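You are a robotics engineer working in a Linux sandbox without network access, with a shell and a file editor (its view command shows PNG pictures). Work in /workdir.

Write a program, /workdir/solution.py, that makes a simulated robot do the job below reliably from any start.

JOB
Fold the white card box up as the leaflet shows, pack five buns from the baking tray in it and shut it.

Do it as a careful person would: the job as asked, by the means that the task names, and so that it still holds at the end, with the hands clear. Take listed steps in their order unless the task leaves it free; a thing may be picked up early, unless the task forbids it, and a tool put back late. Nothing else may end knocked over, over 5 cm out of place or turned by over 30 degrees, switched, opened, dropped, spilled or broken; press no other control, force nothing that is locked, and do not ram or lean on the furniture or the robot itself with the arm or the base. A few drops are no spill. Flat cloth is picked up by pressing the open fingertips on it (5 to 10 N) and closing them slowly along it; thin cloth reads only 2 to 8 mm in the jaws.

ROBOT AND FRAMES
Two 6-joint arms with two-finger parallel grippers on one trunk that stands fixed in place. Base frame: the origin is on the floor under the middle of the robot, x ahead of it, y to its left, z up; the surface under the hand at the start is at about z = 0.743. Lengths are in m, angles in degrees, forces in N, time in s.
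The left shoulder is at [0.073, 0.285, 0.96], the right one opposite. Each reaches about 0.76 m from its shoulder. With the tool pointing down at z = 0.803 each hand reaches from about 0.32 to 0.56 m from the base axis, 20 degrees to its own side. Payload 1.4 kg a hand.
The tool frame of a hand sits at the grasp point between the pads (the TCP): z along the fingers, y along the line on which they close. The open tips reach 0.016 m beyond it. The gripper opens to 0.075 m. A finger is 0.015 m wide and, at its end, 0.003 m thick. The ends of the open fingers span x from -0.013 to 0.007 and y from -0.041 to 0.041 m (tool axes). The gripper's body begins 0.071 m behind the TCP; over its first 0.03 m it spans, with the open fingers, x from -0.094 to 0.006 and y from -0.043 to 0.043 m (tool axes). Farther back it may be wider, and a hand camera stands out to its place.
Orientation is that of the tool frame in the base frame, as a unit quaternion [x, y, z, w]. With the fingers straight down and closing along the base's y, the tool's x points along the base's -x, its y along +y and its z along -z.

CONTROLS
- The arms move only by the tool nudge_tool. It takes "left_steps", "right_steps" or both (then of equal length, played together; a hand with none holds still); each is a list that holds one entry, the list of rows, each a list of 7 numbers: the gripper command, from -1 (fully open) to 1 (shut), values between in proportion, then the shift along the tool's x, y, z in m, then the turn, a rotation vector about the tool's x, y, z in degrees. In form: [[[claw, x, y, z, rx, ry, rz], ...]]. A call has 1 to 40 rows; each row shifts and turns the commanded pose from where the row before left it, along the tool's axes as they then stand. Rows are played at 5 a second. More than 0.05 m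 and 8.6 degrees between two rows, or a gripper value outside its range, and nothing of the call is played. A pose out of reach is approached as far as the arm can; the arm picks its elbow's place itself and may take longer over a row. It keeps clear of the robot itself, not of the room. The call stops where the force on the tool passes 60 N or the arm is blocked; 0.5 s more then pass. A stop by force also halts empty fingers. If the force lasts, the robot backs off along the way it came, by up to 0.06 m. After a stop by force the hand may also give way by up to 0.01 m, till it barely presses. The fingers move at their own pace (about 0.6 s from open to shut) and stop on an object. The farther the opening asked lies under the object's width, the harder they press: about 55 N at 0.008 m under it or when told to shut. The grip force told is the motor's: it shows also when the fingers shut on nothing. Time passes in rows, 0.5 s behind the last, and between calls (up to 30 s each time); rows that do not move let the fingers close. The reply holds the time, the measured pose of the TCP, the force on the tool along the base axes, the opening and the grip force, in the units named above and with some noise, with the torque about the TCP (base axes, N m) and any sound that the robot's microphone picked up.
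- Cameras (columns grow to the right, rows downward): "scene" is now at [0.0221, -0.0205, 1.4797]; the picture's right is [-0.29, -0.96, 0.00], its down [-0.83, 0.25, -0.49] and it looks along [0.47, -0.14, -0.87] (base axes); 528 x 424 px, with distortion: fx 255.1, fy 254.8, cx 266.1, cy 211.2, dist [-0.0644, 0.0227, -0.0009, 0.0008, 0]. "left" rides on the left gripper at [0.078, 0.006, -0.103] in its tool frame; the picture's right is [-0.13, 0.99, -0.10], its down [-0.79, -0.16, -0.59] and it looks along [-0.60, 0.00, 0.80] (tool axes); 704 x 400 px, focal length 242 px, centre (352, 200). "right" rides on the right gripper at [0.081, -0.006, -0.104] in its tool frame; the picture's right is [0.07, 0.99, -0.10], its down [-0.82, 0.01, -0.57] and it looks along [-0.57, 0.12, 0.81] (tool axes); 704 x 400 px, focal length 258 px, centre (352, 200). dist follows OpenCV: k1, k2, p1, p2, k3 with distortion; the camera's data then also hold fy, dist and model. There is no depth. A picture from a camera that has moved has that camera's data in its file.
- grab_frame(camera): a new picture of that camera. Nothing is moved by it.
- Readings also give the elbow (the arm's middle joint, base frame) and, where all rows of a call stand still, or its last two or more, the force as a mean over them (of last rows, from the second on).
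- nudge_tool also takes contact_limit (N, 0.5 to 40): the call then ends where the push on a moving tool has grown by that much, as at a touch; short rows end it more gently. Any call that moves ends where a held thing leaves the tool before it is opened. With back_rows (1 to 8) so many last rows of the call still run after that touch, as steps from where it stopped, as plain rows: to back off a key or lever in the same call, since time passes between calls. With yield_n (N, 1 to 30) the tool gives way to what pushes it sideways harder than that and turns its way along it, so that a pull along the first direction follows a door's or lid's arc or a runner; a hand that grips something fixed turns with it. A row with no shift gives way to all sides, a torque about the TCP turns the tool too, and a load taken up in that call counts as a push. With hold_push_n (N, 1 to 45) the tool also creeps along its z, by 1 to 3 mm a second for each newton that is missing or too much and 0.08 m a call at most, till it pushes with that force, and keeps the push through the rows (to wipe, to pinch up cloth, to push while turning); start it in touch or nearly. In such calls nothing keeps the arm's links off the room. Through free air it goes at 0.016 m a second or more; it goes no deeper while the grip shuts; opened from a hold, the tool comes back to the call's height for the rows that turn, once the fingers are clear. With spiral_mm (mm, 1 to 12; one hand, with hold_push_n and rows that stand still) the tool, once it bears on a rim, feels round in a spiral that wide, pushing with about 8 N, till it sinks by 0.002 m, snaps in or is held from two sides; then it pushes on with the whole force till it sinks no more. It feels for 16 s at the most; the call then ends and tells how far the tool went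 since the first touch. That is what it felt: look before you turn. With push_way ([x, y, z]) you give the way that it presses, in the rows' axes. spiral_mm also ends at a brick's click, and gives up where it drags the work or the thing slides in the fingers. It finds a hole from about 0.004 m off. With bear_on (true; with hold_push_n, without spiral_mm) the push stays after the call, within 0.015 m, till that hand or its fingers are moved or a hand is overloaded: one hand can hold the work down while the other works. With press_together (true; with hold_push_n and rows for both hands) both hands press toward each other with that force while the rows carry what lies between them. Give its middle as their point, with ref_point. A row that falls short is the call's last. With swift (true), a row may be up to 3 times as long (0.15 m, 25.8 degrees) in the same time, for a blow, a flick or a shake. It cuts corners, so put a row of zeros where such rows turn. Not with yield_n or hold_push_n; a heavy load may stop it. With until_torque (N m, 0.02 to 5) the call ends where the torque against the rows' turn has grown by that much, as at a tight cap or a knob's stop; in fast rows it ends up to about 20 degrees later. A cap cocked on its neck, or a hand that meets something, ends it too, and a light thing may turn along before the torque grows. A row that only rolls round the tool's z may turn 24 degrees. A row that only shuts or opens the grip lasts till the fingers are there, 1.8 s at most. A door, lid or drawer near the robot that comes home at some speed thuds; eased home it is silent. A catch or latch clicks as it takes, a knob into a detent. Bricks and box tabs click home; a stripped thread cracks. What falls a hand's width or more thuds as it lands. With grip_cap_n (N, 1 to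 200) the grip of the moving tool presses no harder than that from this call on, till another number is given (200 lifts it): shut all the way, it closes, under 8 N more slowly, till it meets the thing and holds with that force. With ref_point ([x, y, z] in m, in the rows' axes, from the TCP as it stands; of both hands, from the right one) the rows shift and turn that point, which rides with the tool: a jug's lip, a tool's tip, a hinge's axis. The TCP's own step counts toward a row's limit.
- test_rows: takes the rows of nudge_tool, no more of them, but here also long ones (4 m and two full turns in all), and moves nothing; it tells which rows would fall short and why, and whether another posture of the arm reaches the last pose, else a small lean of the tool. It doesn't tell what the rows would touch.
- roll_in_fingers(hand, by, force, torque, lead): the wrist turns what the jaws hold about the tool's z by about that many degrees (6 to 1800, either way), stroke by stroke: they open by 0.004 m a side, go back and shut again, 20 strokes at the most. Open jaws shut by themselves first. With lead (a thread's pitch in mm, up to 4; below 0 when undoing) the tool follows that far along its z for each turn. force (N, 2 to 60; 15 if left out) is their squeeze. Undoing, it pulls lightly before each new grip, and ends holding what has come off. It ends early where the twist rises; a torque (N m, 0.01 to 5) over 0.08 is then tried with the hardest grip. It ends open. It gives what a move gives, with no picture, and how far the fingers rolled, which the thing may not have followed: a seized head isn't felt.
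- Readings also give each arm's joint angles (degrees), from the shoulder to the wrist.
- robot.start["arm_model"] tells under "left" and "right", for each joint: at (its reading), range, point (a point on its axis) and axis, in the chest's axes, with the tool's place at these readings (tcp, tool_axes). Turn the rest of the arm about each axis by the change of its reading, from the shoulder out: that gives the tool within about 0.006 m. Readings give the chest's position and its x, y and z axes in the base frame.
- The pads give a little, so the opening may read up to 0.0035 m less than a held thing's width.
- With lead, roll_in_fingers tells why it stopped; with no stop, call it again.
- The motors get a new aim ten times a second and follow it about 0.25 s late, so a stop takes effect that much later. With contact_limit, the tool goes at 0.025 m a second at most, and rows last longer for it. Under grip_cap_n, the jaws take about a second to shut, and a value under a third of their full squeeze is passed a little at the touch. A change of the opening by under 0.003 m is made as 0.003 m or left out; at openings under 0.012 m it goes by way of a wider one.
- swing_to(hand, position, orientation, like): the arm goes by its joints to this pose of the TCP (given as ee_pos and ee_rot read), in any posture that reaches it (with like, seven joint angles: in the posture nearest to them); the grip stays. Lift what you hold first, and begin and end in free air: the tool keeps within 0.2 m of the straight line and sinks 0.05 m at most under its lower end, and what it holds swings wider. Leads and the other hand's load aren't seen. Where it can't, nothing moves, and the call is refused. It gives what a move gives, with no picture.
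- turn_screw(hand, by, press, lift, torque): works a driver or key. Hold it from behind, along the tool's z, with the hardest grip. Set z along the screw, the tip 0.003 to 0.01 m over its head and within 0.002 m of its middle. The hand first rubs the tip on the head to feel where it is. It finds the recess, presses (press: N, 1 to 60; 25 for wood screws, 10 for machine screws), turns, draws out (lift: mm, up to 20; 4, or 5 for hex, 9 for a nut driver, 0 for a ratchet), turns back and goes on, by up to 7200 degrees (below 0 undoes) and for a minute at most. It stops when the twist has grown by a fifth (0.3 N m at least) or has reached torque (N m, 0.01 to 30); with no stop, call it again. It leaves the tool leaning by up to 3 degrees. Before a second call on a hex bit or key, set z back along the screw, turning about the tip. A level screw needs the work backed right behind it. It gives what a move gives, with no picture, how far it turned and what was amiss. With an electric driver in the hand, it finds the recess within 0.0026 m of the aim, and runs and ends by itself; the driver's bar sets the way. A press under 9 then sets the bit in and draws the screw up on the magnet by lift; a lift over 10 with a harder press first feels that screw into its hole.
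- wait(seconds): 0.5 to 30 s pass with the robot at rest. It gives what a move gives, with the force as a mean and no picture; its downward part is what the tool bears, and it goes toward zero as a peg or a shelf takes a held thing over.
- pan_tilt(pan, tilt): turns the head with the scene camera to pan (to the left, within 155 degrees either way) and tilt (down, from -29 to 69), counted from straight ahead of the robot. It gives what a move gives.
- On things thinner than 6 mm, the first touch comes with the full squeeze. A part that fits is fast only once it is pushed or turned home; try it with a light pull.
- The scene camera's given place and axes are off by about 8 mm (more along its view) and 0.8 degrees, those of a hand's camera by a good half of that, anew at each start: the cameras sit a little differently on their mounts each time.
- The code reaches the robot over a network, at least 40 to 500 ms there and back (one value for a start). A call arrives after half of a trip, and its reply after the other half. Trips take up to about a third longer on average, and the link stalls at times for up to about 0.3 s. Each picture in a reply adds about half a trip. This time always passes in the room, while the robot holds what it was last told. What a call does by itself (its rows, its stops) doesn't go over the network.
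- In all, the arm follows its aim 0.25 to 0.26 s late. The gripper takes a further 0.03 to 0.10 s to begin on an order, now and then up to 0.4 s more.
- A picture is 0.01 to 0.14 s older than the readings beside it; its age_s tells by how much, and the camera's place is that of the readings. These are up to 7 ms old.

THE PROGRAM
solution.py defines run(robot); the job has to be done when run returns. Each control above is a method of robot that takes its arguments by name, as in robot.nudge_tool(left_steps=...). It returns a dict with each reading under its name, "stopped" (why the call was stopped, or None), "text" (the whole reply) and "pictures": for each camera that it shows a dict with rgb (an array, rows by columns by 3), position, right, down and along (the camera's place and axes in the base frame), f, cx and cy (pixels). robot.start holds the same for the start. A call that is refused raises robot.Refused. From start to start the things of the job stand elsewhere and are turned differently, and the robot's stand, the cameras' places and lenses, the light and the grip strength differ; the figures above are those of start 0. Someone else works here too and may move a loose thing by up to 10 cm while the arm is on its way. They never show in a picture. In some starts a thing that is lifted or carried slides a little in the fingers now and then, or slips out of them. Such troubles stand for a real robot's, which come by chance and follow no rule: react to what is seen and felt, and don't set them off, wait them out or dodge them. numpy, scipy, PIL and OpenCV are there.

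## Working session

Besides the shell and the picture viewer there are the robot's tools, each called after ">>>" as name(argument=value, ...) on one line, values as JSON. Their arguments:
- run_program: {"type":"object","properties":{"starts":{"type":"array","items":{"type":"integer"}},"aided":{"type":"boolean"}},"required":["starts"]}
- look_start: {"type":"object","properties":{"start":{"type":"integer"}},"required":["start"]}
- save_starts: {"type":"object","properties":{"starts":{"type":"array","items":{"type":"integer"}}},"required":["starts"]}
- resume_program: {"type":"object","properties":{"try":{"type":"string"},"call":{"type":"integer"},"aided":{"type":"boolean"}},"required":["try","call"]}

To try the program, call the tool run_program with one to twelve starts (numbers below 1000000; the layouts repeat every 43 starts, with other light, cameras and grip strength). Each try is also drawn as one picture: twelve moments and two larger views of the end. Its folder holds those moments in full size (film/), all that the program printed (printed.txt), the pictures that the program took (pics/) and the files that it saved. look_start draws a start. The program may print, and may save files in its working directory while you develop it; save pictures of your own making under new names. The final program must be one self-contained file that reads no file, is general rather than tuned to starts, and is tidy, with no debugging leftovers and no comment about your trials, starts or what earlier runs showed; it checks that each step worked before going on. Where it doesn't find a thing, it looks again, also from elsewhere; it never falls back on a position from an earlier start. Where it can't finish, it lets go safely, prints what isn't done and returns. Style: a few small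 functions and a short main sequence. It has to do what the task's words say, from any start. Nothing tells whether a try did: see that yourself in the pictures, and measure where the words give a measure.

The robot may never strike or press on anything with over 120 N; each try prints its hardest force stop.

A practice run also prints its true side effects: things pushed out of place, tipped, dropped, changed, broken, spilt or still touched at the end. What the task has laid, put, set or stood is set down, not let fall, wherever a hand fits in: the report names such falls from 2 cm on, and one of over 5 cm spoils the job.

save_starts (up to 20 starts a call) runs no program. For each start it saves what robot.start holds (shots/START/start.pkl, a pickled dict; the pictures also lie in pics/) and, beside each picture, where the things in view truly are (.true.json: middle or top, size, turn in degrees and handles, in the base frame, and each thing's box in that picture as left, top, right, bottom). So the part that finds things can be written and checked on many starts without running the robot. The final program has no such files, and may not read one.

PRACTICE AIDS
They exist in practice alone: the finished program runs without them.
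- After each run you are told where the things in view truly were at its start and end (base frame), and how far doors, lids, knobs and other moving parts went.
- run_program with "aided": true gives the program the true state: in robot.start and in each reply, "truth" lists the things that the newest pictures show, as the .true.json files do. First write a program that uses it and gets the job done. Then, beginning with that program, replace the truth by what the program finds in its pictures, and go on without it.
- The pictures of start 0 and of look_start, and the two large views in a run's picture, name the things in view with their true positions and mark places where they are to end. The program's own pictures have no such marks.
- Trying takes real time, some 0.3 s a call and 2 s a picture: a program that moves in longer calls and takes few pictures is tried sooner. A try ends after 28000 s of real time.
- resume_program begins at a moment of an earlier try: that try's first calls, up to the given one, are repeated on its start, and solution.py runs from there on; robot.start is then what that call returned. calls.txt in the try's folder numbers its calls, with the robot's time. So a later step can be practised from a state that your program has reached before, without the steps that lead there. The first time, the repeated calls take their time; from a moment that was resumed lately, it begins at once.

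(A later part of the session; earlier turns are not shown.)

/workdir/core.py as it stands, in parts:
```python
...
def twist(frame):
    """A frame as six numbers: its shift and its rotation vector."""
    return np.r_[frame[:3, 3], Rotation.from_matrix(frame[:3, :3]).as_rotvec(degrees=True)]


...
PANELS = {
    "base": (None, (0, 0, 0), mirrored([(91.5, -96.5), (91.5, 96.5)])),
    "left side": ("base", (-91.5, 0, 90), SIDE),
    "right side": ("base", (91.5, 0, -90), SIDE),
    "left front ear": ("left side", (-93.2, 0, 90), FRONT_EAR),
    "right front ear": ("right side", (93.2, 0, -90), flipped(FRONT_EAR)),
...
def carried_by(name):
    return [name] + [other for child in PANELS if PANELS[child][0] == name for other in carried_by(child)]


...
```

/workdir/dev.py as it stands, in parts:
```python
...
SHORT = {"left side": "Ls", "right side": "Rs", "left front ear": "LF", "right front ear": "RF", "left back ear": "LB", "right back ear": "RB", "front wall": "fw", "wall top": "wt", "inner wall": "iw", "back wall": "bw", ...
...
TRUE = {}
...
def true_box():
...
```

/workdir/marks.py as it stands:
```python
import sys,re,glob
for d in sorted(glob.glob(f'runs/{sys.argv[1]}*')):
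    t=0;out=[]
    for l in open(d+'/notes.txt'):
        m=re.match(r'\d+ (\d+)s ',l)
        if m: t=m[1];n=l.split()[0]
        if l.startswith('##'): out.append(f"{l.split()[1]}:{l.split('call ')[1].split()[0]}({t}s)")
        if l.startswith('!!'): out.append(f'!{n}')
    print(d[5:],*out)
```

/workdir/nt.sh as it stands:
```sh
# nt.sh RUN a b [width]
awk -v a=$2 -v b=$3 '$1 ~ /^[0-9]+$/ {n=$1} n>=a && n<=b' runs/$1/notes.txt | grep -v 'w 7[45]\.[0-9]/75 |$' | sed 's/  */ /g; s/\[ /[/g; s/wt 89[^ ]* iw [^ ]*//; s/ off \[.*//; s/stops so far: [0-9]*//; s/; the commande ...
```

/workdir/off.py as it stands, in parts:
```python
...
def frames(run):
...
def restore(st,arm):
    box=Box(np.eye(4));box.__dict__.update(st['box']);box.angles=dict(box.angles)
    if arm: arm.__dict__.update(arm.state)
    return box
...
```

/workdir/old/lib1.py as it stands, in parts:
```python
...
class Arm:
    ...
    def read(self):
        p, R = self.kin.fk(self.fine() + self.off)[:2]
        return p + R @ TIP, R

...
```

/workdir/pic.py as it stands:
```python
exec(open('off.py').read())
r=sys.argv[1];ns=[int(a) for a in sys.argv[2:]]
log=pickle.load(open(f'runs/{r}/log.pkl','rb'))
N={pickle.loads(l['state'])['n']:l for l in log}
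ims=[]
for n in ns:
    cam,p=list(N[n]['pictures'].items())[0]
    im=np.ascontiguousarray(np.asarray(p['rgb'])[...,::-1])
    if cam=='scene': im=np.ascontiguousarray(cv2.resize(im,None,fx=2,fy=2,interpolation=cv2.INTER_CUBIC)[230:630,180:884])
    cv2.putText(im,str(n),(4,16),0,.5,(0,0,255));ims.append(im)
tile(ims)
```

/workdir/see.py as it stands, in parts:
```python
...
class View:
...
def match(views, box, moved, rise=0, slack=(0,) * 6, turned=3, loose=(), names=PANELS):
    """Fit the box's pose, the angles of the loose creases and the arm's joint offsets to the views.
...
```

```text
truly, parts that move: white card box left front ear turns from 90 (shut) to 0 (open) degrees: -0 at the start, -18.1 to 143.4 on the way, 89.6 at the end; white card box left side turns from 90 (shut) to 0 (open) degrees: 0 at the start, 0 to 142.8 on the way, 89.6 at the end; white card box front wall turns from 90 (shut) to 0 (open) degrees: -0 at the start, -3.2 to 90.6 on the way, 89.4 at the end; white card box left back ear turns from 90 (shut) to 0 (open) degrees: 0 at the start, -18.1 to 151.7 on the way, 89.4 at the end; white card box wall top turns from 90 (shut) to 0 (open) degrees: -0 at the start, -0.1 to 86.7 on the way, 84.8 at the end; white card box inner wall turns from 90 (shut) to 0 (open) degrees: 0 at the start, 0 to 140.9 on the way, 94.4 at the end; white card box back wall turns from 90 (shut) to 0 (open) degrees: -0 at the start, -1.5 to 90.5 on the way, 87.5 at the end; white card box right front ear turns from 90 (shut) to 0 (open) degrees: -0 at the start, -16.4 to 141.1 on the way, 89.6 at the end

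start 61: the program ran to its end; ended at 1879 s after 1488 calls; force stops 1, the hardest at 60 N; side effects: none; picture: runs/104_start61/film.png
truly, at the start (base frame, m): white card box middle [0.494, 0.04, 0.751], turned -24.0 degrees; bun middle [0.521, -0.408, 0.766], turned 149.0 degrees; white card box inside top [0.494, 0.042, 0.753], turned -24.0 degrees; bun middle [0.589, -0.396, 0.766], turned -92.0 degrees; bun middle [0.562, -0.315, 0.766], turned 91.0 degrees; bun middle [0.512, -0.265, 0.766], turned -65.0 degrees; bun middle [0.584, -0.248, 0.766], turned 173.0 degrees; white card box left front ear middle [0.338, -0.024, 0.751], turned to -0.0 degrees (shut 90.0, open 0.0); white card box left side middle [0.388, 0.088, 0.751], turned to 0.0 degrees (shut 90.0, open 0.0); white card box front wall middle [0.444, -0.071, 0.751], turned to -0.0 degrees (shut 90.0, open 0.0); white card box wall top middle [0.433, -0.096, 0.751], turned to -0.0 degrees (shut 90.0, open 0.0); white card box left back ear middle [0.438, 0.198, 0.751], turned to 0.0 degrees (shut 90.0, open 0.0); white card box inner wall middle [0.421, -0.121, 0.751], turned to 0.0 degrees (shut 90.0, open 0.0); white card box back wall middle [0.543, 0.151, 0.751], turned to -0.0 degrees (shut 90.0, open 0.0); white card box right front ear middle [0.549, -0.119, 0.751], turned to -0.0 degrees (shut 90.0, open 0.0); white card box right side middle [0.6, -0.008, 0.751], turned to 0.0 degrees (shut 90.0, open 0.0)
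truly, at the end (base frame, m): white card box middle [0.433, 0.133, 0.751], turned -8.0 degrees; bun middle [0.481, 0.184, 0.765], turned -81.0 degrees; white card box inside top [0.433, 0.135, 0.753], turned -8.0 degrees; bun middle [0.411, 0.199, 0.765], turned 154.0 degrees; white card box left back ear middle [0.383, 0.235, 0.776], turned to 89.4 degrees (shut 90.0, open 0.0); white card box back wall middle [0.447, 0.229, 0.776], turned to 87.7 degrees (shut 90.0, open 0.0); white card box left lid wing middle [0.35, 0.15, 0.778], turned to 97.0 degrees (shut 90.0, open 0.0); white card box left side middle [0.342, 0.146, 0.776], turned to 89.6 degrees (shut 90.0, open 0.0); baking tray middle [0.555, -0.329, 0.754], turned -1.0 degrees; white card box right back ear middle [0.51, 0.216, 0.776], turned to 89.4 degrees (shut 90.0, open 0.0); white card box lid middle [0.434, 0.14, 0.797], turned to 94.3 degrees (shut 90.0, open 0.0)
truly, parts that move: white card box left front ear turns from 90 (shut) to 0 (open) degrees: -0 at the start, -25 to 141 on the way, 89.6 at the end; white card box left side turns from 90 (shut) to 0 (open) degrees: 0 at the start, 0 to 145.3 on the way, 89.6 at the end; white card box front wall turns from 90 (shut) to 0 (open) degrees: -0 at the start, -2.1 to 90.8 on the way, 89.5 at the end; white card box wall top turns from 90 (shut) to 0 (open) degrees: -0 at the start, -0.1 to 81.7 on the way, 80.5 at the end; white card box left back ear turns from 90 (shut) to 0 (open) degrees: 0 at the start, -25 to 151.3 on the way, 89.4 at the end; white card box inner wall turns from 90 (shut) to 0 (open) degrees: 0 at the start, 0 to 129 on the way, 98.5 at the end; white card box back wall turns from 90 (shut) to 0 (open) degrees: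 -0 at the start, -0.9 to 90.5 on the way, 87.7 at the end; white card box right front ear turns from 90 (shut) to 0 (open) degrees: -0 at the start, -16.7 to 141.3 on the way, 89.6 at the end
Trying to lock the front: the right arm lost its hold.

start 78: the program ran to its end; ended at 1978 s after 1752 calls; force stops 1, the hardest at 60 N; side effects: concha broken; picture: runs/104_start78/film.png
truly, at the start (base frame, m): white card box middle [0.476, 0.144, 0.743], turned -10.0 degrees; bun middle [0.498, -0.304, 0.758], turned -15.0 degrees; white card box inside top [0.477, 0.146, 0.744], turned -10.0 degrees; bun middle [0.654, -0.202, 0.758], turned 157.0 degrees; bun middle [0.536, -0.195, 0.758], turned -74.0 degrees; bun middle [0.464, -0.238, 0.758], turned -139.0 degrees; bun middle [0.606, -0.141, 0.758], turned 14.0 degrees; white card box left front ear middle [0.34, 0.044, 0.743], turned to -0.0 degrees (shut 90.0, open 0.0); white card box left side middle [0.362, 0.165, 0.743], turned to 0.0 degrees (shut 90.0, open 0.0); white card box front wall middle [0.455, 0.025, 0.743], turned to -0.0 degrees (shut 90.0, open 0.0); white card box wall top middle [0.45, -0.003, 0.743], turned to -0.0 degrees (shut 90.0, open 0.0); white card box inner wall middle [0.445, -0.03, 0.743], turned to 0.0 degrees (shut 90.0, open 0.0); white card box left back ear middle [0.384, 0.283, 0.743], turned to 0.0 degrees (shut 90.0, open 0.0); white card box right front ear middle [0.569, 0.003, 0.743], turned to -0.0 degrees (shut 90.0, open 0.0); white card box back wall middle [0.498, 0.263, 0.743], turned to -0.0 degrees (shut 90.0, open 0.0); white card box right side middle [0.591, 0.124, 0.743], turned to 0.0 degrees (shut 90.0, open 0.0)
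truly, at the end (base frame, m): white card box middle [0.405, 0.134, 0.743], turned -8.0 degrees; bun middle [0.45, 0.186, 0.757], turned -134.0 degrees; white card box inside top [0.405, 0.136, 0.744], turned -8.0 degrees; bun middle [0.383, 0.201, 0.757], turned -60.0 degrees; bun middle [0.436, 0.095, 0.757], turned 100.0 degrees; bun middle [0.358, 0.097, 0.757], turned -154.0 degrees; white card box left back ear middle [0.355, 0.236, 0.767], turned to 89.5 degrees (shut 90.0, open 0.0); white card box back wall middle [0.419, 0.231, 0.767], turned to 88.1 degrees (shut 90.0, open 0.0); white card box left lid wing middle [0.32, 0.151, 0.769], turned to 91.0 degrees (shut 90.0, open 0.0); white card box left side middle [0.314, 0.147, 0.767], turned to 89.6 degrees (shut 90.0, open 0.0); white card box right back ear middle [0.482, 0.218, 0.767], turned to 89.5 degrees (shut 90.0, open 0.0); white card box lid middle [0.406, 0.141, 0.788], turned to 94.0 degrees (shut 90.0, open 0.0)
truly, parts that move: white card box left front ear turns from 90 (shut) to 0 (open) degrees: -0 at the start, -21.1 to 140.6 on the way, 89.6 at the end; white card box left side turns from 90 (shut) to 0 (open) degrees: 0 at the start, 0 to 143.8 on the way, 89.6 at the end; white card box front wall turns from 90 (shut) to 0 (open) degrees: -0 at the start, -1.9 to 90.6 on the way, 89.5 at the end; white card box wall top turns from 90 (shut) to 0 (open) degrees: -0 at the start, -0.1 to 80.8 on the way, 78.5 at the end; white card box inner wall turns from 90 (shut) to 0 (open) degrees: 0 at the start, 0 to 144.9 on the way, 100.5 at the end; white card box left back ear turns from 90 (shut) to 0 (open) degrees: 0 at the start, -21 to 151.1 on the way, 89.5 at the end; white card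 box right front ear turns from 90 (shut) to 0 (open) degrees: -0 at the start, -24.5 to 141 on the way, 89.6 at the end; white card box back wall turns from 90 (shut) to 0 (open) degrees: -0 at the start, -0.3 to 90.5 on the way, 88.1 at the end
Trying to fold the wings and the flap: the right lid wing would not fold.
```

```bash
cd /workdir; grep -E '!!|\?\? fail' runs/104*/notes.txt | sed 's/runs.104_start//;s/.notes.txt//' | cut -c1-190 | uniq -c | head -70; python3 marks.py 104 | cut -c1-200
```

```text
      1 45:!! FAILED the box is not to be seen ['fold_the_ears:1108', 'fold_ear:847', 'look:594']
      1 45:  ?? fail left lost its hold ['crease_the_front', 'crease', 'lever', 'go']
      1 45:!! FAILED the tabs did not click home ['lock_the_front:1126']
      2 45:  ?? fail right can't reach its work ['attempt', 'pack_the_buns', 'move_bun', 'to']
      2 45:  ?? fail left can't reach its work ['attempt', 'pack_the_buns', 'move_bun', 'to']
      1 45:  ?? fail right can't reach its work ['g', 'approach', 'travel', 'to']
      1 45:!! FAILED the right arm can't reach its work ['shut_the_lid:1172', 'approach:601', 'travel:266', 'to:248', '_fail:1413', 'fail:163']
     17 46:  ?? fail left was stopped on its way ['raise_the_sides', 'crease', 'lever', 'go']
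      1 46:!! FAILED the right side would not fold ['raise_the_sides:1088', 'crease:779']
      1 46:  ?? fail left lost its hold ['crease_the_front', 'crease', 'lever', 'go']
      6 48:  ?? fail left skidded ['attempt', 'raise_the_sides', 'crease', 'lever']
      1 48:  ?? fail left lost its hold ['crease_the_front', 'crease', 'lever', 'go']
      3 48:  ?? fail left skidded ['attempt', 'fold_the_wings_and_the_flap', 'crease', 'lever']
      1 48:!! FAILED the lid sprang open ['shut_the_lid:1179']
      1 49:  ?? fail left lost its hold ['crease_the_front', 'crease', 'lever', 'go']
      4 52:  ?? fail left skidded ['attempt', 'raise_the_sides', 'crease', 'lever']
      1 52:  ?? fail left has no room for its work ['main', 'attempt', 'calibrate_the_right_arm', 'go']
      1 52:!! FAILED the left arm has no room for its work ['calibrate_the_right_arm:1093', 'go:283', '_fail:1413', 'fail:163']
      1 52:  ?? fail left lost its hold ['crease_the_front', 'crease', 'lever', 'go']
      2 52:  ?? fail right lost its hold ['attempt', 'lock_the_front', 'roll_front', 'go']
      1 52:!! FAILED the box is not to be seen ['lock_the_front:1124', 'look:594']
      1 52:!! FAILED the tabs did not click home ['lock_the_front:1126']
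      1 53:!! FAILED a bun is not where it was ['pack_the_buns:1165', 'move_bun:1034', 'take_bun:1406', 'take_bun:1019']
      1 53:!! FAILED the buns do not stay in their places ['pack_the_buns:1167']
      1 53:!! FAILED a bun is not where it was ['pack_the_buns:1165', 'move_bun:1034', 'take_bun:1406', 'take_bun:1019']
      2 55:  ?? fail left lost its hold ['crease_the_front', 'crease', 'lever', 'go']
      1 55:  ?? fail right lost its hold ['attempt', 'lock_the_front', 'roll_front', 'go']
      1 61:  ?? fail left was stopped on its way ['raise_the_sides', 'crease', 'lever', 'go']
      1 61:  ?? fail right lost its hold ['attempt', 'lock_the_front', 'roll_front', 'go']
      1 61:!! FAILED the right arm lost its hold ['lock_the_front:1122', 'roll_front:870', 'go:292', '_fail:1413', 'fail:163']
      1 61:  ?? fail right lost its hold ['attempt', 'lock_the_front', 'roll_front', 'go']
      1 63:  ?? fail left lost its hold ['crease_the_front', 'crease', 'lever', 'go']
      1 63:  ?? fail right lost its hold ['move_bun', 'g', 'approach', 'go']
      1 70:  ?? fail left lost its hold ['crease_the_front', 'crease', 'lever', 'go']
      1 71:  ?? fail left can't reach its work ['fold_the_ears', 'fold_ear', 'travel', 'to']
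      1 71:!! FAILED the left arm can't reach its work ['fold_the_ears:1108', 'fold_ear:841', 'travel:266', 'to:248', '_fail:1413', 'fail:163']
      2 71:  ?? fail left lost its hold ['crease_the_front', 'crease', 'lever', 'go']
      1 71:  ?? fail right lost its hold ['attempt', 'lock_the_front', 'roll_front', 'go']
      1 71:  ?? fail left can't reach its work ['crease', 'lever', 'move', 'to']
      1 78:  ?? fail left was stopped on its way ['raise_the_sides', 'crease', 'lever', 'go']
      2 78:  ?? fail left lost its hold ['crease_the_front', 'crease', 'lever', 'go']
      1 78:  ?? fail left was stopped on its way ['crease_the_front', 'crease', 'lever', 'go']
     18 78:  ?? fail left was stopped on its way ['fold_the_wings_and_the_flap', 'crease', 'lever', 'go']
      1 78:!! FAILED the right lid wing would not fold ['fold_the_wings_and_the_flap:1132', 'crease:779']
      1 78:  ?? fail left was stopped on its way ['fold_the_wings_and_the_flap', 'crease', 'lever', 'go']
104_start45 0:51(56s) 1:62(80s) 2:367(460s) 3:378(479s) !408 4:480(700s) 5:686(944s) !866 6:975(1278s) 7:1282(1662s) 8:1335(1738s) 9:1584(2232s) !1583
104_start46 0:51(68s) 1:62(91s) !625 2:814(1117s) 3:825(1137s) 4:896(1320s) 5:1105(1581s) 6:1190(1697s) 7:1621(2248s) 8:1674(2331s) 9:1809(2622s) 10:1901(2722s)
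104_start48 0:21(25s) 1:32(48s) 2:464(572s) 3:475(592s) 4:544(757s) 5:750(987s) 6:859(1118s) 7:1225(1570s) 8:1278(1645s) 9:1413(1913s) !1499 10:1607(2099s)
104_start49 0:21(26s) 1:32(48s) 2:306(368s) 3:317(386s) 4:388(556s) 5:588(769s) 6:681(880s) 7:934(1171s) 8:987(1243s) 9:1122(1496s) 10:1214(1581s)
104_start52 0:21(29s) 1:32(53s) 2:610(811s) !609 3:642(858s) 4:716(1040s) 5:919(1283s) !1108 !1305
104_start53 0:6(7s) 1:17(28s) 2:291(305s) 3:302(322s) 4:373(484s) 5:577(675s) 6:676(782s) 7:987(1094s) 8:1040(1160s) !1063 !1527 !1836
104_start55 0:36(50s) 1:47(75s) 2:353(516s) 3:364(538s) 4:435(727s) 5:645(1025s) 6:740(1163s) 7:1086(1639s) 8:1139(1724s) 9:1274(2021s) 10:1366(2129s)
104_start61 0:36(45s) 1:47(67s) 2:365(428s) 3:376(447s) 4:447(619s) 5:628(811s) !800 6:930(1136s) 7:1206(1456s) 8:1259(1528s) 9:1394(1791s) 10:1486(1876s)
104_start63 0:51(47s) 1:62(68s) 2:363(387s) 3:374(403s) 4:445(565s) 5:699(802s) 6:842(945s) 7:1118(1226s) 8:1171(1293s) 9:1323(1567s) 10:1415(1640s)
104_start70 0:36(43s) 1:47(65s) 2:344(399s) 3:355(417s) 4:415(558s) 5:618(768s) 6:695(862s) 7:1002(1200s) 8:1055(1270s) 9:1190(1534s) 10:1282(1615s)
104_start71 0:21(23s) 1:32(44s) 2:308(360s) 3:319(378s) !352 4:418(582s) 5:639(807s) 6:740(923s) 7:1074(1282s) 8:1127(1351s) 9:1265(1605s) 10:1357(1684s)
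104_start78 0:36(36s) 1:47(56s) 2:369(392s) 3:380(410s) 4:451(568s) 5:716(811s) 6:825(924s) !1234 7:1470(1591s) 8:1523(1657s) 9:1658(1902s) 10:1750(1976s)
```

```bash
cd /workdir && ./nt.sh 104_start53 984 1066 200 | grep -v '^ *took'
```

```text
 look 0.81 pose err [-8.8 1.1 -2.5 -1.5] 
## 7 fold_the_wings_and_the_flap call 987 box 432 162 739 -2 Ls89 Rs89 LF?90 RF?90 LB75 RB87 fw?90 wt?78 iw?101 Lw91 Rw93 fl43
989 1100s l [-92 -1 32] err [1 -1 0 0 0 0] w 2.5/0 | 426 161 739 -3
991 1103s l [-126 6 80] err [0 0 2 0 0 0] w 75.0/75 | 392 170 739 -4
 look 0.77 pose err [-1.3 0.2 -2.5 -1.3] 
996 1111s l [0 303 101] err [0 3 1 0 0 0] w 75.0/75 F[-7 -3 -1] g0 |
998 1119s r [-2 -27 -8] err [-2 -7 -9 -2 0 0] w 0.0/0 F[-1 -1 22] g42 | 392 170 738 -4
 look 0.85 pose err [-7.1 0.6 -1.5 -1.2] 
1003 1128s l [0 343 15] err [0 0 0 0 0 0] w 2.5/0 | fl42
1005 1129s l [1 337 62] err [1 2 -2 1 0 0] w 2.5/0 | lid6 fl41
1007 1130s l [3 319 108] err [3 2 -3 1 0 0] w 2.5/0 | lid13 fl38
1009 1132s l [2 289 151] err [2 -2 -2 0 0 0] w 2.5/0 | 391 170 738 -3 Ls88 lid26 fl33
1011 1133s l [0 251 184] err [0 -5 -5 -2 1 0] w 2.5/0 | 390 171 738 -3 lid38 fl28
1013 1134s l [-2 212 209] err [-2 -2 -9 -2 1 1] w 2.5/0 F[7 1 -5] g29 | 389 172 740 -2 tilt 1 wt77 iw102 lid47 fl26
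1015 1135s l [-5 173 230] err [-5 5 -8 0 1 2] w 2.5/0 F[7 0 -9] g29 | 387 173 744 -1 3 wt76 iw103 lid53 fl28
1017 1136s l [-4 125 239] err [-4 7 -9 1 1 3] w 2.5/0 F[2 1 -7] g30 | 386 174 747 0 5 wt75 iw104 lid61 fl27
1019 1138s l [0 78 243] err [0 7 -4 0 0 2] w 2.5/0 F[2 3 -7] g29 | 386 174 741 0 1 wt73 iw106 lid33 fl31
1021 1139s l [0 71 242] err [0 0 -5 -1 0 2] w 2.5/0 F[5 -2 -4] g30 | 386 174 740 0 lid28 fl29
1023 1140s l [0 71 242] err [0 0 -5 -1 0 2] w 2.5/0 F[2 2 -6] g30 |
1025 1141s l [0 71 242] err [0 0 -5 -1 0 2] w 2.5/0 F[2 2 -6] g29 |
1027 1142s l [1 122 244] err [1 -5 -3 -2 0 1] w 2.5/0 F[4 -3 -4] g30 | 387 175 739 -1 lid22 fl27
1029 1144s l [0 181 232] err [0 -5 1 -2 0 1] w 2.5/0 F[-5 -3 -6] g30 | 388 176 739 -2 lid21 fl28
1031 1145s l [-1 236 207] err [-1 -3 4 -1 0 1] w 2.5/0 | 389 177 738 -2 Rs88 lid20 fl30
1033 1148s l [3 237 244] err [3 -1 1 0 0 0] w 75.0/75 | fl35
1035 1150s r [4 -16 0] err [-2 5 -1 1 0 0] w 0.0/0 F[7 6 -2] g42 | 389 176 738 -2
1037 1157s r [-73 -680 224] err [1 1 0 0 0 0] w 75.0/75 | LB82 bw29 lid23
## 8 raise_the_back_wall call 1040 box 389 176 738 -2 Ls88 Rs88 LF?90 RF?90 LB82 RB87 fw?90 wt?73 iw?106 bw29 lid23 Lw91 Rw93 fl35
 buns [16 -281] [-6 -200] [63 -363] [-14 -375] [71 -194] true [-4 -195 16] [-12 -369 16] [19 -275 16] [65 -356 16] [75 -187 16]
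 buns [-10 -377] [61 -367] [-5 -216] [15 -291] true [-4 -195 16] [-11 -369 16] [20 -275 16] [66 -355 16] [75 -187 16]
 buns [-10 -377] [-5 -216] [67 -364] [15 -293] true [-4 -195 16] [-11 -369 16] [20 -275 16] [66 -355 16] [75 -187 16]
1049 1175s r [-16 -368 0] err [1 -1 -2 0 0 0] w 48.6/0 |
1051 1177s r [-16 -368 10] err [1 -1 -2 0 0 0] w 48.6/0 |
1053 1180s r [2 -150 43] err [2 0 0 0 0 0] w 48.5/0 |
 approach 0.78 pose err [-0.2 10.4 -1.5 -1.5] LB 77/82  bw 47/29 lid 0/23 fl 45/35
1056 1184s r [0 6 12] err [0 1 4 0 0 -1] w 48.5/0 |
1058 1188s r [0 -13 29] err [0 -1 -4 0 0 0] w 58.3/58 F[-5 -6 0] g0 |
 buns [2 2] [-6 -201] [16 -281] [63 -363] [71 -194] true [4 7 15] [64 -356 16] [19 -275 16] [75 -187 16] [-4 -195 16]
1063 1199s l [4 3 70] err [2 1 2 0 0 0] w 75.0/75 | 418 -104 753 -5 tilt 9 LB76 bw17 lid19 fl48 heard: thud, thud, thud, thud
 buns true [2 21 11] [93 -458 -744] [-81 -372 -743] [441 -1381 -712] [-147 -1251 -694]
 buns [-62 -26] [-45 18] [33 30] true [2 21 11] [93 -458 -744] [-81 -372 -743] [441 -1381 -712] [-147 -1251 -694]
!! FAILED a bun is not where it was ['pack_the_buns:1165', 'move_bun:1034', 'take_bun:1406', 'take_bun:1019']
```

```bash
cd /workdir && cat nt.sh; grep -A7 '^1056 ' runs/104_start53/notes.txt | cut -c1-250; python3 pic.py 104_start53 1040 1054 1061 1064
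```

```text
# nt.sh RUN a b [width]
awk -v a=$2 -v b=$3 '$1 ~ /^[0-9]+$/ {n=$1} n>=a && n<=b' runs/$1/notes.txt | grep -v 'w 7[45]\.[0-9]/75 |$' | sed 's/  */ /g; s/\[ /[/g; s/wt 89[^ ]* iw [^ ]*//; s/ off \[.*//; s/stops so far: [0-9]*//; s/; the commanded.*//' | cut -c1-${4:-190}
1056 1184s r [ 0  6 12] err [ 0  1  4  0  0 -1] w 48.5/0 |
1058 1188s r [  0 -13  29] err [ 0 -1 -4  0  0  0] w 58.3/58 F[-5 -6  0] g0 |
1060 1195s r [ -98 -696  219] err [-6 -1 -4  0  0  0] w 75.0/75 |
    buns [2 2] [  -6 -201] [  16 -281] [  63 -363] [  71 -194] true [ 4  7 15] [  64 -356   16] [  19 -275   16] [  75 -187   16] [  -4 -195   16]
1063 1199s l [ 4  3 70] err [2 1 2 0 0 0] w 75.0/75 | 418 -104 753 -5 tilt 9 LB76 bw17 lid19 fl48 heard: thud, thud, thud, thud
    buns true [ 2 21 11] [  93 -458 -744] [ -81 -372 -743] [  441 -1381  -712] [ -147 -1251  -694]
    buns [-62 -26] [-45  18] [33 30] true [ 2 21 11] [  93 -458 -744] [ -81 -372 -743] [  441 -1381  -712] [ -147 -1251  -694]
!! FAILED a bun is not where it was ['pack_the_buns:1165', 'move_bun:1034', 'take_bun:1406', 'take_bun:1019']
```

View /workdir/v/a.png

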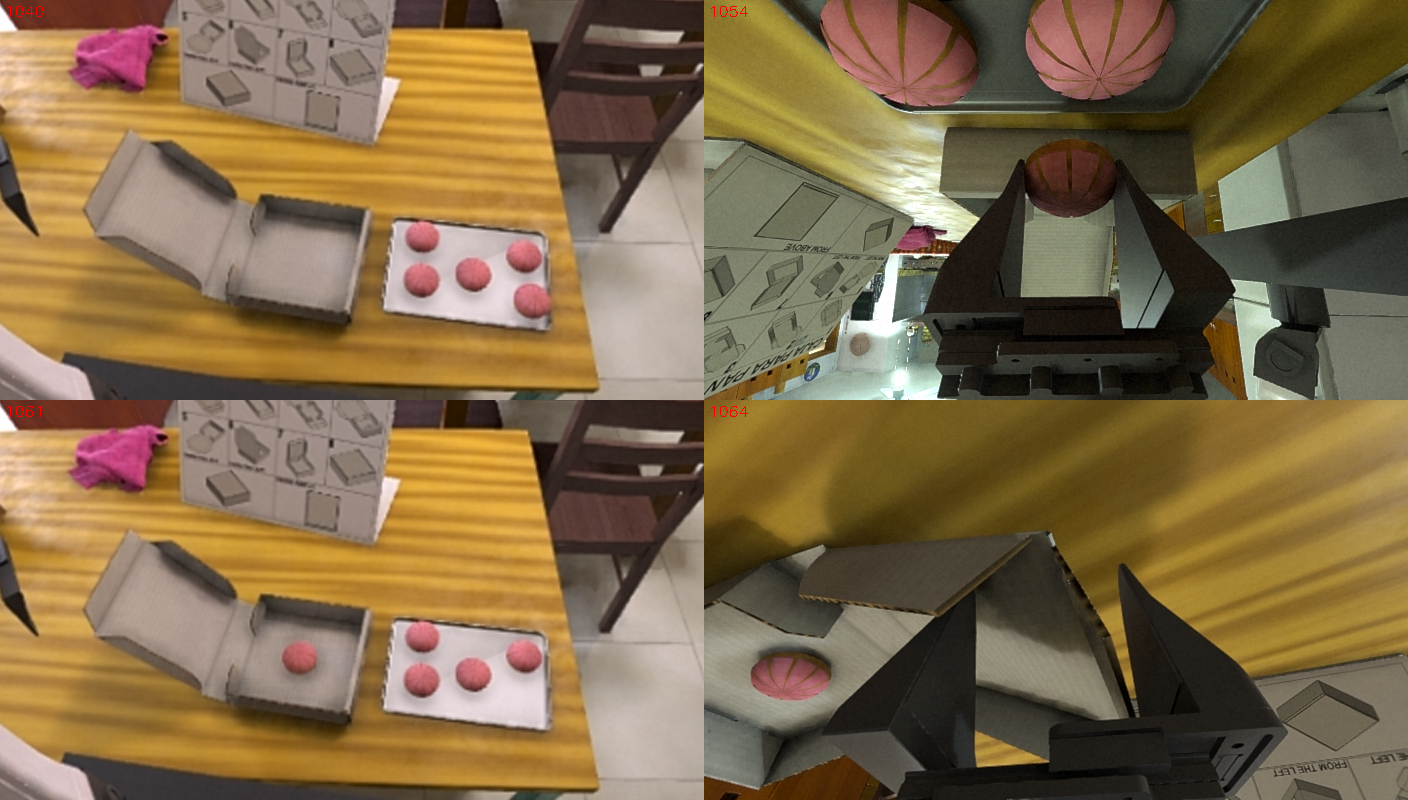

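```bash
cd /workdir && cat latch.py; grep -h '## 8' runs/{092,094,104}*/notes.txt | grep -o 'wt.*' | sed 's/L[w].*//' | tr '\n' ';'; echo; grep -h '## 6' runs/{092,094,104}*/notes.txt | grep -o 'wt.*' | cut -d' ' -f1,2| tr '\n' ';'; python3 - <<'E'
import pickle
log=pickle.load(open('/workdir/runs/104_start53/log.pkl','rb'))
for t in log[1039]['truth']:
    if 'wall' in t['name']: print(t)
E
```

```text
exec(open('off.py').read())
import glob
for d in sorted(glob.glob('runs/'+sys.argv[1]+'*')):
    log=pickle.load(open(d+'/log.pkl','rb'));out=[]
    for i,l in enumerate(log):
        if l['call']=='nudge_tool':
            st=pickle.loads(l['state']);T=st['true']
            if 'wall top' in T and T['wall top']['now']>55:
                a=[T[k]['now'] for k in ('front wall','wall top','inner wall')]
                y=49*-cos(a[0])-6.7*cos(a[0]+a[1])-48.7*cos(sum(a))
                out.append(f"w{1000*l['right_gripper_width']:.1f},F{l['right_force'][2]:.0f},g{l['right_grasp_force']:.0f}:{a[0]:.1f},{a[1]:.0f},y{y:.1f}")
                if 'click' in l['text']: break
    print(d[5:],len(out),*out[-int(sys.argv[2]):])
wt?84 iw?96 bw32 ;wt?79 iw?100 bw32 ;wt?85 iw?94 bw32 ;wt?86 iw?93 bw31 ;wt?82 iw?97 bw32 ;wt?81 iw?98 bw34 ;wt?79 iw?100 bw32 ;wt?80 iw?100 bw33 ;wt?87 iw?92 bw34 ;wt?85 iw?94 bw33 ;wt?81 iw?98 bw32 ;wt?86 iw?93 bw32 ;wt?79 iw?100 bw32 ;wt?82 iw?97 bw30 ;wt?86 iw?94 bw32 ;wt?80 iw?99 bw33 ;wt?85 iw?94 bw33 ;wt?81 iw?98 bw34 ;wt?80 iw?99 bw31 ;wt?81 iw?98 bw32 ;wt?73 iw?106 bw29 lid23 ;wt?85 iw?94 bw33 ;wt?81 iw?98 bw33 ;wt?86 iw?94 bw31 ;wt?82 iw?97 bw31 ;wt?86 iw?93 bw32 ;wt?79 iw?100 bw31 ;
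wt?84 iw?95;wt?80 iw?99;wt?85 iw?94;wt?87 iw?93;wt?82 iw?97;wt?82 iw?98;wt79 iw?100;wt?83 iw?96;wt?80 iw?99;wt?80 iw?99;wt88 iw92;wt86 iw93;wt?86 iw?94;wt81 iw98;wt86 iw93;wt?79 iw?100;wt?82 iw?97;wt86 iw94;wt?81 iw?98;wt?86 iw?94;wt81 iw98;wt?80 iw?99;wt?81 iw?98;wt?78 iw?101;wt85 iw94;wt?81 iw?98;wt?86 iw?93;wt82 iw97;wt86 iw93;wt?79 iw?100;{'name': 'white card box back wall', 'centre': [0.394, 0.294, 0.75], 'moves': 'turns', 'axis': [1.0, -0.04, 0.0], 'pivot': [0.393, 0.273, 0.738], 'now': 28.9, 'shut_open': [90.0, 0.0]}
```

```bash
cd /workdir && for m in 4 7; do grep -h "## $m" runs/{092,094,104}*/notes.txt | grep -o 'LB.*' | cut -d' ' -f1,2| tr -d '?LRB' | tr '\n' ';'; echo; done;  grep -h '## 4' runs/{092,094,104}*/notes.txt | grep -o 'LF.*' | cut -d' ' -f1,2| tr -d '?LRF' | tr '\n' ';'; echo; ./nt.sh 104_start53 302 373 200; grep -o 'LB[0-9]*' runs/104_start53/notes.txt | uniq | tr '\n' ' '
```

```text
88 87;87 87;87 88;86 87;87 87;87 88;87 87;87 88;88 87;87 88;87 87;88 87;87 87;87 87;87 87;87 87;87 82;87 87;87 87;87 87;88 88;87 87;87 88;88 87;76 87;88 88;87 87;87 87;87 87;87 87;87 87;
87 87;87 87;86 87;86 87;86 87;87 87;87 86;87 87;87 87;87 87;87 87;87 86;86 86;86 82;87 86;87 87;87 87;87 87;86 86;87 87;75 87;87 87;86 86;86 87;86 87;86 86;86 86;
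82 82;82 82;82 82;83 82;82 82;82 82;82 82;82 82;82 82;83 82;83 82;82 82;82 82;82 82;82 82;83 82;82 83;82 82;84 82;82 82;82 82;82 83;82 82;83 82;83 82;84 82;82 82;82 82;82 82;82 82;82 82;
304 334s l [-97 -1 31] err [-1 -1 0 0 0 0] w 2.5/0 | 365 274 739 0 Ls86
306 338s l [-58 -2 80] err [0 1 2 0 0 0] w 74.9/75 | 403 273 739 0
 look 0.74 pose err [-6.1 4.2 -2.5 -1.1] Ls 83/86 LF 0/-9 LB 0/-9
311 349s r [67 -192 -5] err [-3 -5 -7 -2 1 0] w 0.0/0 F[-1 1 12] g33 |
313 350s r [65 -194 -7] err [-5 -7 -9 -2 1 0] w 0.0/0 F[2 2 20] g33 |
 look 0.72 pose err [-6.2 3.9 -2.5 -1.2] Ls 83/86 LF 0/-9 LB 0/-9
318 361s l [-89 -3 92] err [7 130 60 0 0 0] w 33.6/0 | Ls85
320 365s l [-90 -134 33] err [5 -1 0 0 -1 0] w 2.1/0 | 402 273 739 1 Ls81
322 374s l [-65 -69 35] err [-12 26 -40 -5 1 54] w 2.1/25 | 410 276 740 -2 tilt Ls86 LF143 fw-3 iw2
324 378s l [-54 -96 76] err [-1 -1 1 0 0 0] w 25.1/25 | 410 276 739 -2 LF83
 look 0.66 pose err [5.9 -3. -2.5 -1.2] Ls 83/86 LB 0/-9
332 392s l [-92 135 44] err [3 2 11 -1 -1 0] w 0.0/0 F[-2 0 10] g14 | 411 276 740 -2 tilt 1 Ls92 LB21 fw-3 iw2
334 401s l [-73 71 45] err [-19 -21 -30 7 2 -60] w 0.0/25 F[0 0 6] g13 | 411 276 739 -2 LB133
336 407s l [-54 94 74] err [0 2 -1 1 0 0] w 25.1/25 | Ls86 LB76
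 look 0.74 pose err [-3.2 0.9 -2.5 -1.1] Ls 83/86
344 418s r [-39 -196 -6] err [-4 -9 -7 -2 1 0] w 0.0/0 F[0 -2 19] g33 | 408 269 739 -3
 look 0.76 pose err [-4.7 1.3 -2.5 -1.1] Ls 83/86
349 427s l [97 133 32] err [1 0 0 0 0 0] w 2.1/0 |
351 436s l [76 59 35] err [23 -33 -40 3 0 61] w 2.1/25 | 407 269 739 -3 Rs87 RB152
353 442s l [54 93 78] err [1 0 3 0 0 0] w 25.1/25 | Rs82 RB87
 look 0.80 pose err [-1. 3. -2.5 -1.1] Ls 83/86
361 457s l [96 -133 30] err [0 0 -2 0 0 0] w 2.3/0 | Rs83
363 466s l [71 -65 32] err [18 30 -43 -3 -1 -54] w 2.3/25 F[8 -3 -1] g36 | Rs87 RF141
365 470s l [54 -95 75] err [1 1 0 0 0 0] w 25.3/25 F[8 -3 -2] g0 | Rs82 RF82
 look 0.72 pose err [-0.7 2.9 -2.5 -1.2] Ls 83/86
373 484s r [-98 -781 228] err [3 0 5 0 0 0] w 75.0/75 | 407 270 739 -3
## 4 fold_the_ears call 373 box 407 270 739 -3 Ls86 Rs82 LF83 RF82 LB76 RB87
LB LB21 LB133 LB76 LB75 LB82 LB LB76 LB77 LB76 
```

```bash
cd /workdir && ./nt.sh 104_start45 378 412 200; echo; ./nt.sh 104_start71 330 356 200
```

```text
380 491s l [-96 -2 32] err [-1 -2 0 0 0 0] w 2.2/0 | 375 293 738 -3 Ls86
382 495s l [-73 0 79] err [1 0 1 0 0 0] w 75.1/75 | 398 293 738 -2 Ls85
 look 0.77 pose err [0.5 -0.3 -0. 0.8] LF 0/-8 LB 0/-8
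387 508s r [70 -191 -5] err [0 -4 -7 -1 0 0] w 0.0/0 F[4 2 14] g38 |
389 509s r [68 -193 -8] err [-2 -6 -9 -1 1 0] w 0.0/0 F[3 2 17] g38 |
 look 0.77 pose err [0.8 -0.4 -0. 0.8] LF 0/-8 LB 0/-8
394 521s l [-94 16 93] err [2 149 61 0 0 0] w 35.2/0 |
396 526s l [-98 -132 32] err [-2 2 -1 0 0 0] w 2.2/0 | Ls82
398 535s l [-70 -67 34] err [-16 28 -41 -3 1 54] w 1.9/25 | Ls88 Rs82 LF140
400 540s l [-52 -99 75] err [1 -4 0 0 0 0] w 25.2/25 | Ls85 LF82
!! FAILED the box is not to be seen ['fold_the_ears:1108', 'fold_ear:847', 'look:594']
411 554s r [69 -181 6] err [2 11 14 3 -1 0] w 20.0/20 |

330 411s l [-51 -95 78] err [3 0 3 0 0 0] w 25.0/25 | 443 270 746 -6 Ls84 LF82
 look 0.84 pose err [2.3 0.5 -1.8 -0.4] LB 0/-7
338 424s l [-96 133 34] err [0 0 2 0 0 0] w 1.9/0 | 445 270 745 -6
340 433s l [-75 60 36] err [-21 -32 -39 4 0 -60] w 1.9/25 | 445 270 746 -7 Ls87 LB151
342 439s l [-52 93 79] err [1 1 4 1 0 0] w 25.0/25 | 445 270 745 -7 Ls85 LB87
 look 0.81 pose err [1. 1.2 -0.8 -0.3]
350 450s r [-41 -193 -6] err [-6 -6 -8 -2 1 0] w 0.0/0 F[-1 -2 20] g30 | 441 262 745 -8
 look 0.86 pose err [0.1 0.9 -0.8 -0.6]
 ?? fail left can't reach its work ['fold_the_ears', 'fold_ear', 'travel', 'to']
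!! FAILED the left arm can't reach its work ['fold_the_ears:1108', 'fold_ear:841', 'travel:266', 'to:248', '_fail:1413', 'fail:163']
355 455s r [-30 -173 5] err [2 12 11 3 -1 0] w 19.8/20 |
```

```bash
cd /workdir && cat ov.py off.py t47.py; awk '$1>=400 && $1<=410' runs/104_start45/notes.txt | cut -c1-120; awk '$1>=1085 && $1<=1112' runs/104_start52/notes.txt | cut -c1-160
```

```text
exec(open('off.py').read())
ims=[]
for a in sys.argv[1:]:
    if '_' in a: F={f[0]['n']:f for f in frames(a)};continue
    st,cam,arm,p=F[int(a)];box=restore(st,arm)
    v=View(p,arm)
    if not arm and box.pose[2,3]==0: box=find_blank(v)[0]
    ims.append(overlay(v,box,1) if arm else overlay(v,box,2)[250:650,150:854])
tile(ims)
import pickle,sys,time,types
exec(''.join(open(f+'.py').read() for f in 'core see fold buns job dev'.split()))
def frames(run):
    log=pickle.load(open(f'runs/{run}/log.pkl','rb'))
    for l in log:
        if l['call']=='grab_frame':
            st=pickle.loads(l['state'])
            TRUE.clear();TRUE.update(st['true'])
            cam=list(l['pictures'])[0]
            arm=None
            if cam!='scene':
                arm=Arm(types.SimpleNamespace(start=st['start']),cam)
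                arm.state=st[cam]
                o='left' if cam=='right' else 'right'
                arm.other=Arm(types.SimpleNamespace(start=st['start']),o);arm.other.__dict__.update(st[o]);arm.other.other=arm
            yield st,cam,arm,l['pictures'][cam]
def overlay(view,box,scale=2):
    im=cv2.resize(view.rgb[...,::-1],None,fx=scale,fy=scale,interpolation=cv2.INTER_CUBIC)
    view.card=view.cardness(box)
    px,ac,sight,like=view.profiles(box,np.linspace(-2,2,9))
    for p,a,s,l in zip(px,ac,sight,like.max(1)):
        if s: cv2.circle(im,tuple(np.int32(np.round(((p+.5)*scale-.5)*16))),20,(0,200,0) if l>.08 else (0,0,255),-1,cv2.LINE_AA,4)
    return im
def restore(st,arm):
    box=Box(np.eye(4));box.__dict__.update(st['box']);box.angles=dict(box.angles)
    if arm: arm.__dict__.update(arm.state)
    return box
def tile(ims,cols=2):
    h,w=max(i.shape[0] for i in ims),max(i.shape[1] for i in ims)
    ims=[np.pad(i,((0,h-i.shape[0]),(0,w-i.shape[1]),(0,0))) for i in ims];ims+=[ims[0]*0]*(-len(ims)%cols)
    cv2.imwrite('v/a.png',np.vstack([np.hstack(ims[i:i+cols]) for i in range(0,len(ims),cols)]))
exec(open('off.py').read())
def arms(run,n):
    log=pickle.load(open(f'runs/{run}/log.pkl','rb'))
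    for l in log:
        st=pickle.loads(l['state'])
        if st['n']==n: break
    A={}
    for k in ('left','right'):
        A[k]=Arm(types.SimpleNamespace(start=st['start']),k);A[k].__dict__.update(st[k])
    A['left'].other,A['right'].other=A['right'],A['left']
    box=Box(np.eye(4));box.__dict__.update(st['box'])
    TRUE.clear();TRUE.update(st['true'])
    return A['left'],A['right'],box,l
if __name__=='__main__' and len(sys.argv)==1:
  for n in (1173,1195):
    L,R,box,l=arms('092_start14',n)
    print(R.limits.T,R.body,twist(R.drift))
    print(R.aim, R.joints(R.aim)-R.offsets, R.room(R.aim), l['right_joint angles'])
    bun=carry(box.pose,[-72,-437,15]);others=carry(box.pose,[[0,-381,15],[74,-305,15],[-7,-299,15],[25,-439,15]])
    h=hand_on(R,box,bun,74,others,range(-180,180,10),20,76)
    print(h)
    for a in (-16,0,16):
        p=shift(z=13)@h@shift(0,a);print(a,R.joints(p)-R.offsets,R.room(p),R.ease([p]))
400 540s l [-52 -99  75] err [ 1 -4  0  0  0  0] w 25.2/25 | Ls85 LF82
402 543s l [-57  43  94] err [ 0 -2 -1  0  0  0] w 75.1/75 |
405 547s l [  7 -23  96] err [2 1 1 0 0 0] w 75.1/75 |
408 550s l [-117  -98   95] err [-3 -2  0  0  0  0] w 75.1/75 |
1085 1476s r [ 56 -88  24] err [ 1  6 12  1 -2  0] w 9.9/0 F[-2 -3 11] g6 | 396 201 748 -20 fw90 iw91
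1087 1479s r [ 56 -95  13] err [ 1 -2  1  0 -2  0] w 9.9/0 F[ 2  6 44] g5 | 396 201 749 -20 tilt 1
1089 1481s r [ 57 -92  16] err [ 2  1  4  0 -1  0] w 12.6/13 F[ 2  2 28] g0 | 396 201 748 -20 fw89
1091 1484s r [ 56 -87  26] err [ 1  6 14  1 -1  0] w 35.7/36 | 391 190 748 -20
1093 1486s r [  76 -161   79] err [-3 -2 -3 -2  0  0] w 35.7/36 F[ 4  7 -1] g0 |
1095 1495s r [  92 -711  222] err [-7  3 10 -1  0  0] w 74.5/75 |
1097 1496s r [  93 -711  222] err [-6  3 10 -1  0  0] w 74.5/75 |
1099 1501s l [52 25 96] err [0 0 1 0 0 0] w 75.0/75 | 390 189 748 -20
1102 1506s l [-40 -79  93] err [-2  1 -2  0  0  0] w 75.0/75 | LF90
1105 1510s l [-29  73  95] err [0 1 0 0 0 0] w 75.0/75 |
1108 1515s l [-165   95   94] err [ 0 -2 -1  0  0  0] w 75.0/75 |
1111 1518s r [  91 -711  221] err [0 0 0 0 0 0] w 74.5/75 |
```

```bash
cd /workdir && python3 ov.py 104_start45 403 406 409 104_start52 1100 1103 1106; cat > t55.py <<'E'
exec(open('off.py').read())
for a in sys.argv[1:]:
    if '_' in a: F={f[0]['n']:f for f in frames(a)};continue
    st,cam,arm,p=F[int(a)];TRUE.clear();TRUE.update(st['true']);out=[]
    for moved in 6,20,45:
        box=restore(st,arm);v=View(p,arm)
        steady=[name for name in PANELS if not any(name in carried_by(other) for other in box.loose)]
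        s=match([v],box,moved,names=steady);out+=[f"{s:.2f}",twist(inv(true_box().pose)@box.pose)[[0,1,5]]]
    print(a,*out,box.loose,{SHORT[k]:(round(box.angles[k]),round(true_box().angles[k])) for k in SHORT if abs(box.angles[k]-true_box().angles[k])>3})
E
python3 t55.py 104_start45 403 406 409 104_start52 1100 1103 1106 1109
```

```text
403 0.46 [14.  -0.1  2.1] 0.50 [10.8 -1.1  1.8] 0.58 [ 7.4 -1.2  1.3] {'left front ear': 0.0} {'LF': (87, 82), 'LB': (0, -8)}
406 0.83 [ 1.7 -0.5  0.8] 0.84 [ 1.7 -0.5  0.9] 0.82 [ 1.7 -0.5  0.9] {'left front ear': 0.0} {'LF': (87, 82), 'LB': (0, -8)}
409 0.32 [25.8 -2.2  0.9] 0.22 [38.1 44.4  0.9] 0.28 [20.8 30.7  0.3] {'left front ear': 0.0} {'LF': (87, 82), 'LB': (0, -8)}
1100 0.41 [-0.8 11.  -0.1] 0.38 [-1.1  8.1  0.2] 0.47 [ 1.9 -0.8  1. ] {} {'Ls': (81, 89), 'Rs': (84, 89), 'RF': (81, 90), 'fw': (53, 89), 'wt': (30, 89), 'iw': (72, 91)}
1103 0.47 [-4.6 24.3  0.4] 0.49 [-5.1 24.8  0.4] 0.48 [-4.8 24.8  0.4] {} {'Ls': (81, 89), 'Rs': (84, 89), 'LF': (84, 90), 'RF': (81, 90), 'fw': (53, 89), 'wt': (30, 89), 'iw': (72, 91)}
1106 0.41 [-1.1 13.4  0.6] 0.45 [8.9 1.2 0.3] 0.41 [-1.4 12.4  0.6] {} {'Ls': (81, 89), 'Rs': (84, 89), 'LF': (84, 90), 'RF': (81, 90), 'fw': (53, 89), 'wt': (30, 89), 'iw': (72, 91)}
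1109 0.43 [0.9 9.1 1.3] 0.44 [1.1 8.3 1.4] 0.43 [1.  8.5 1.4] {} {'Ls': (81, 89), 'Rs': (84, 89), 'LF': (84, 90), 'RF': (81, 90), 'fw': (53, 89), 'wt': (30, 89), 'iw': (72, 91)}
```

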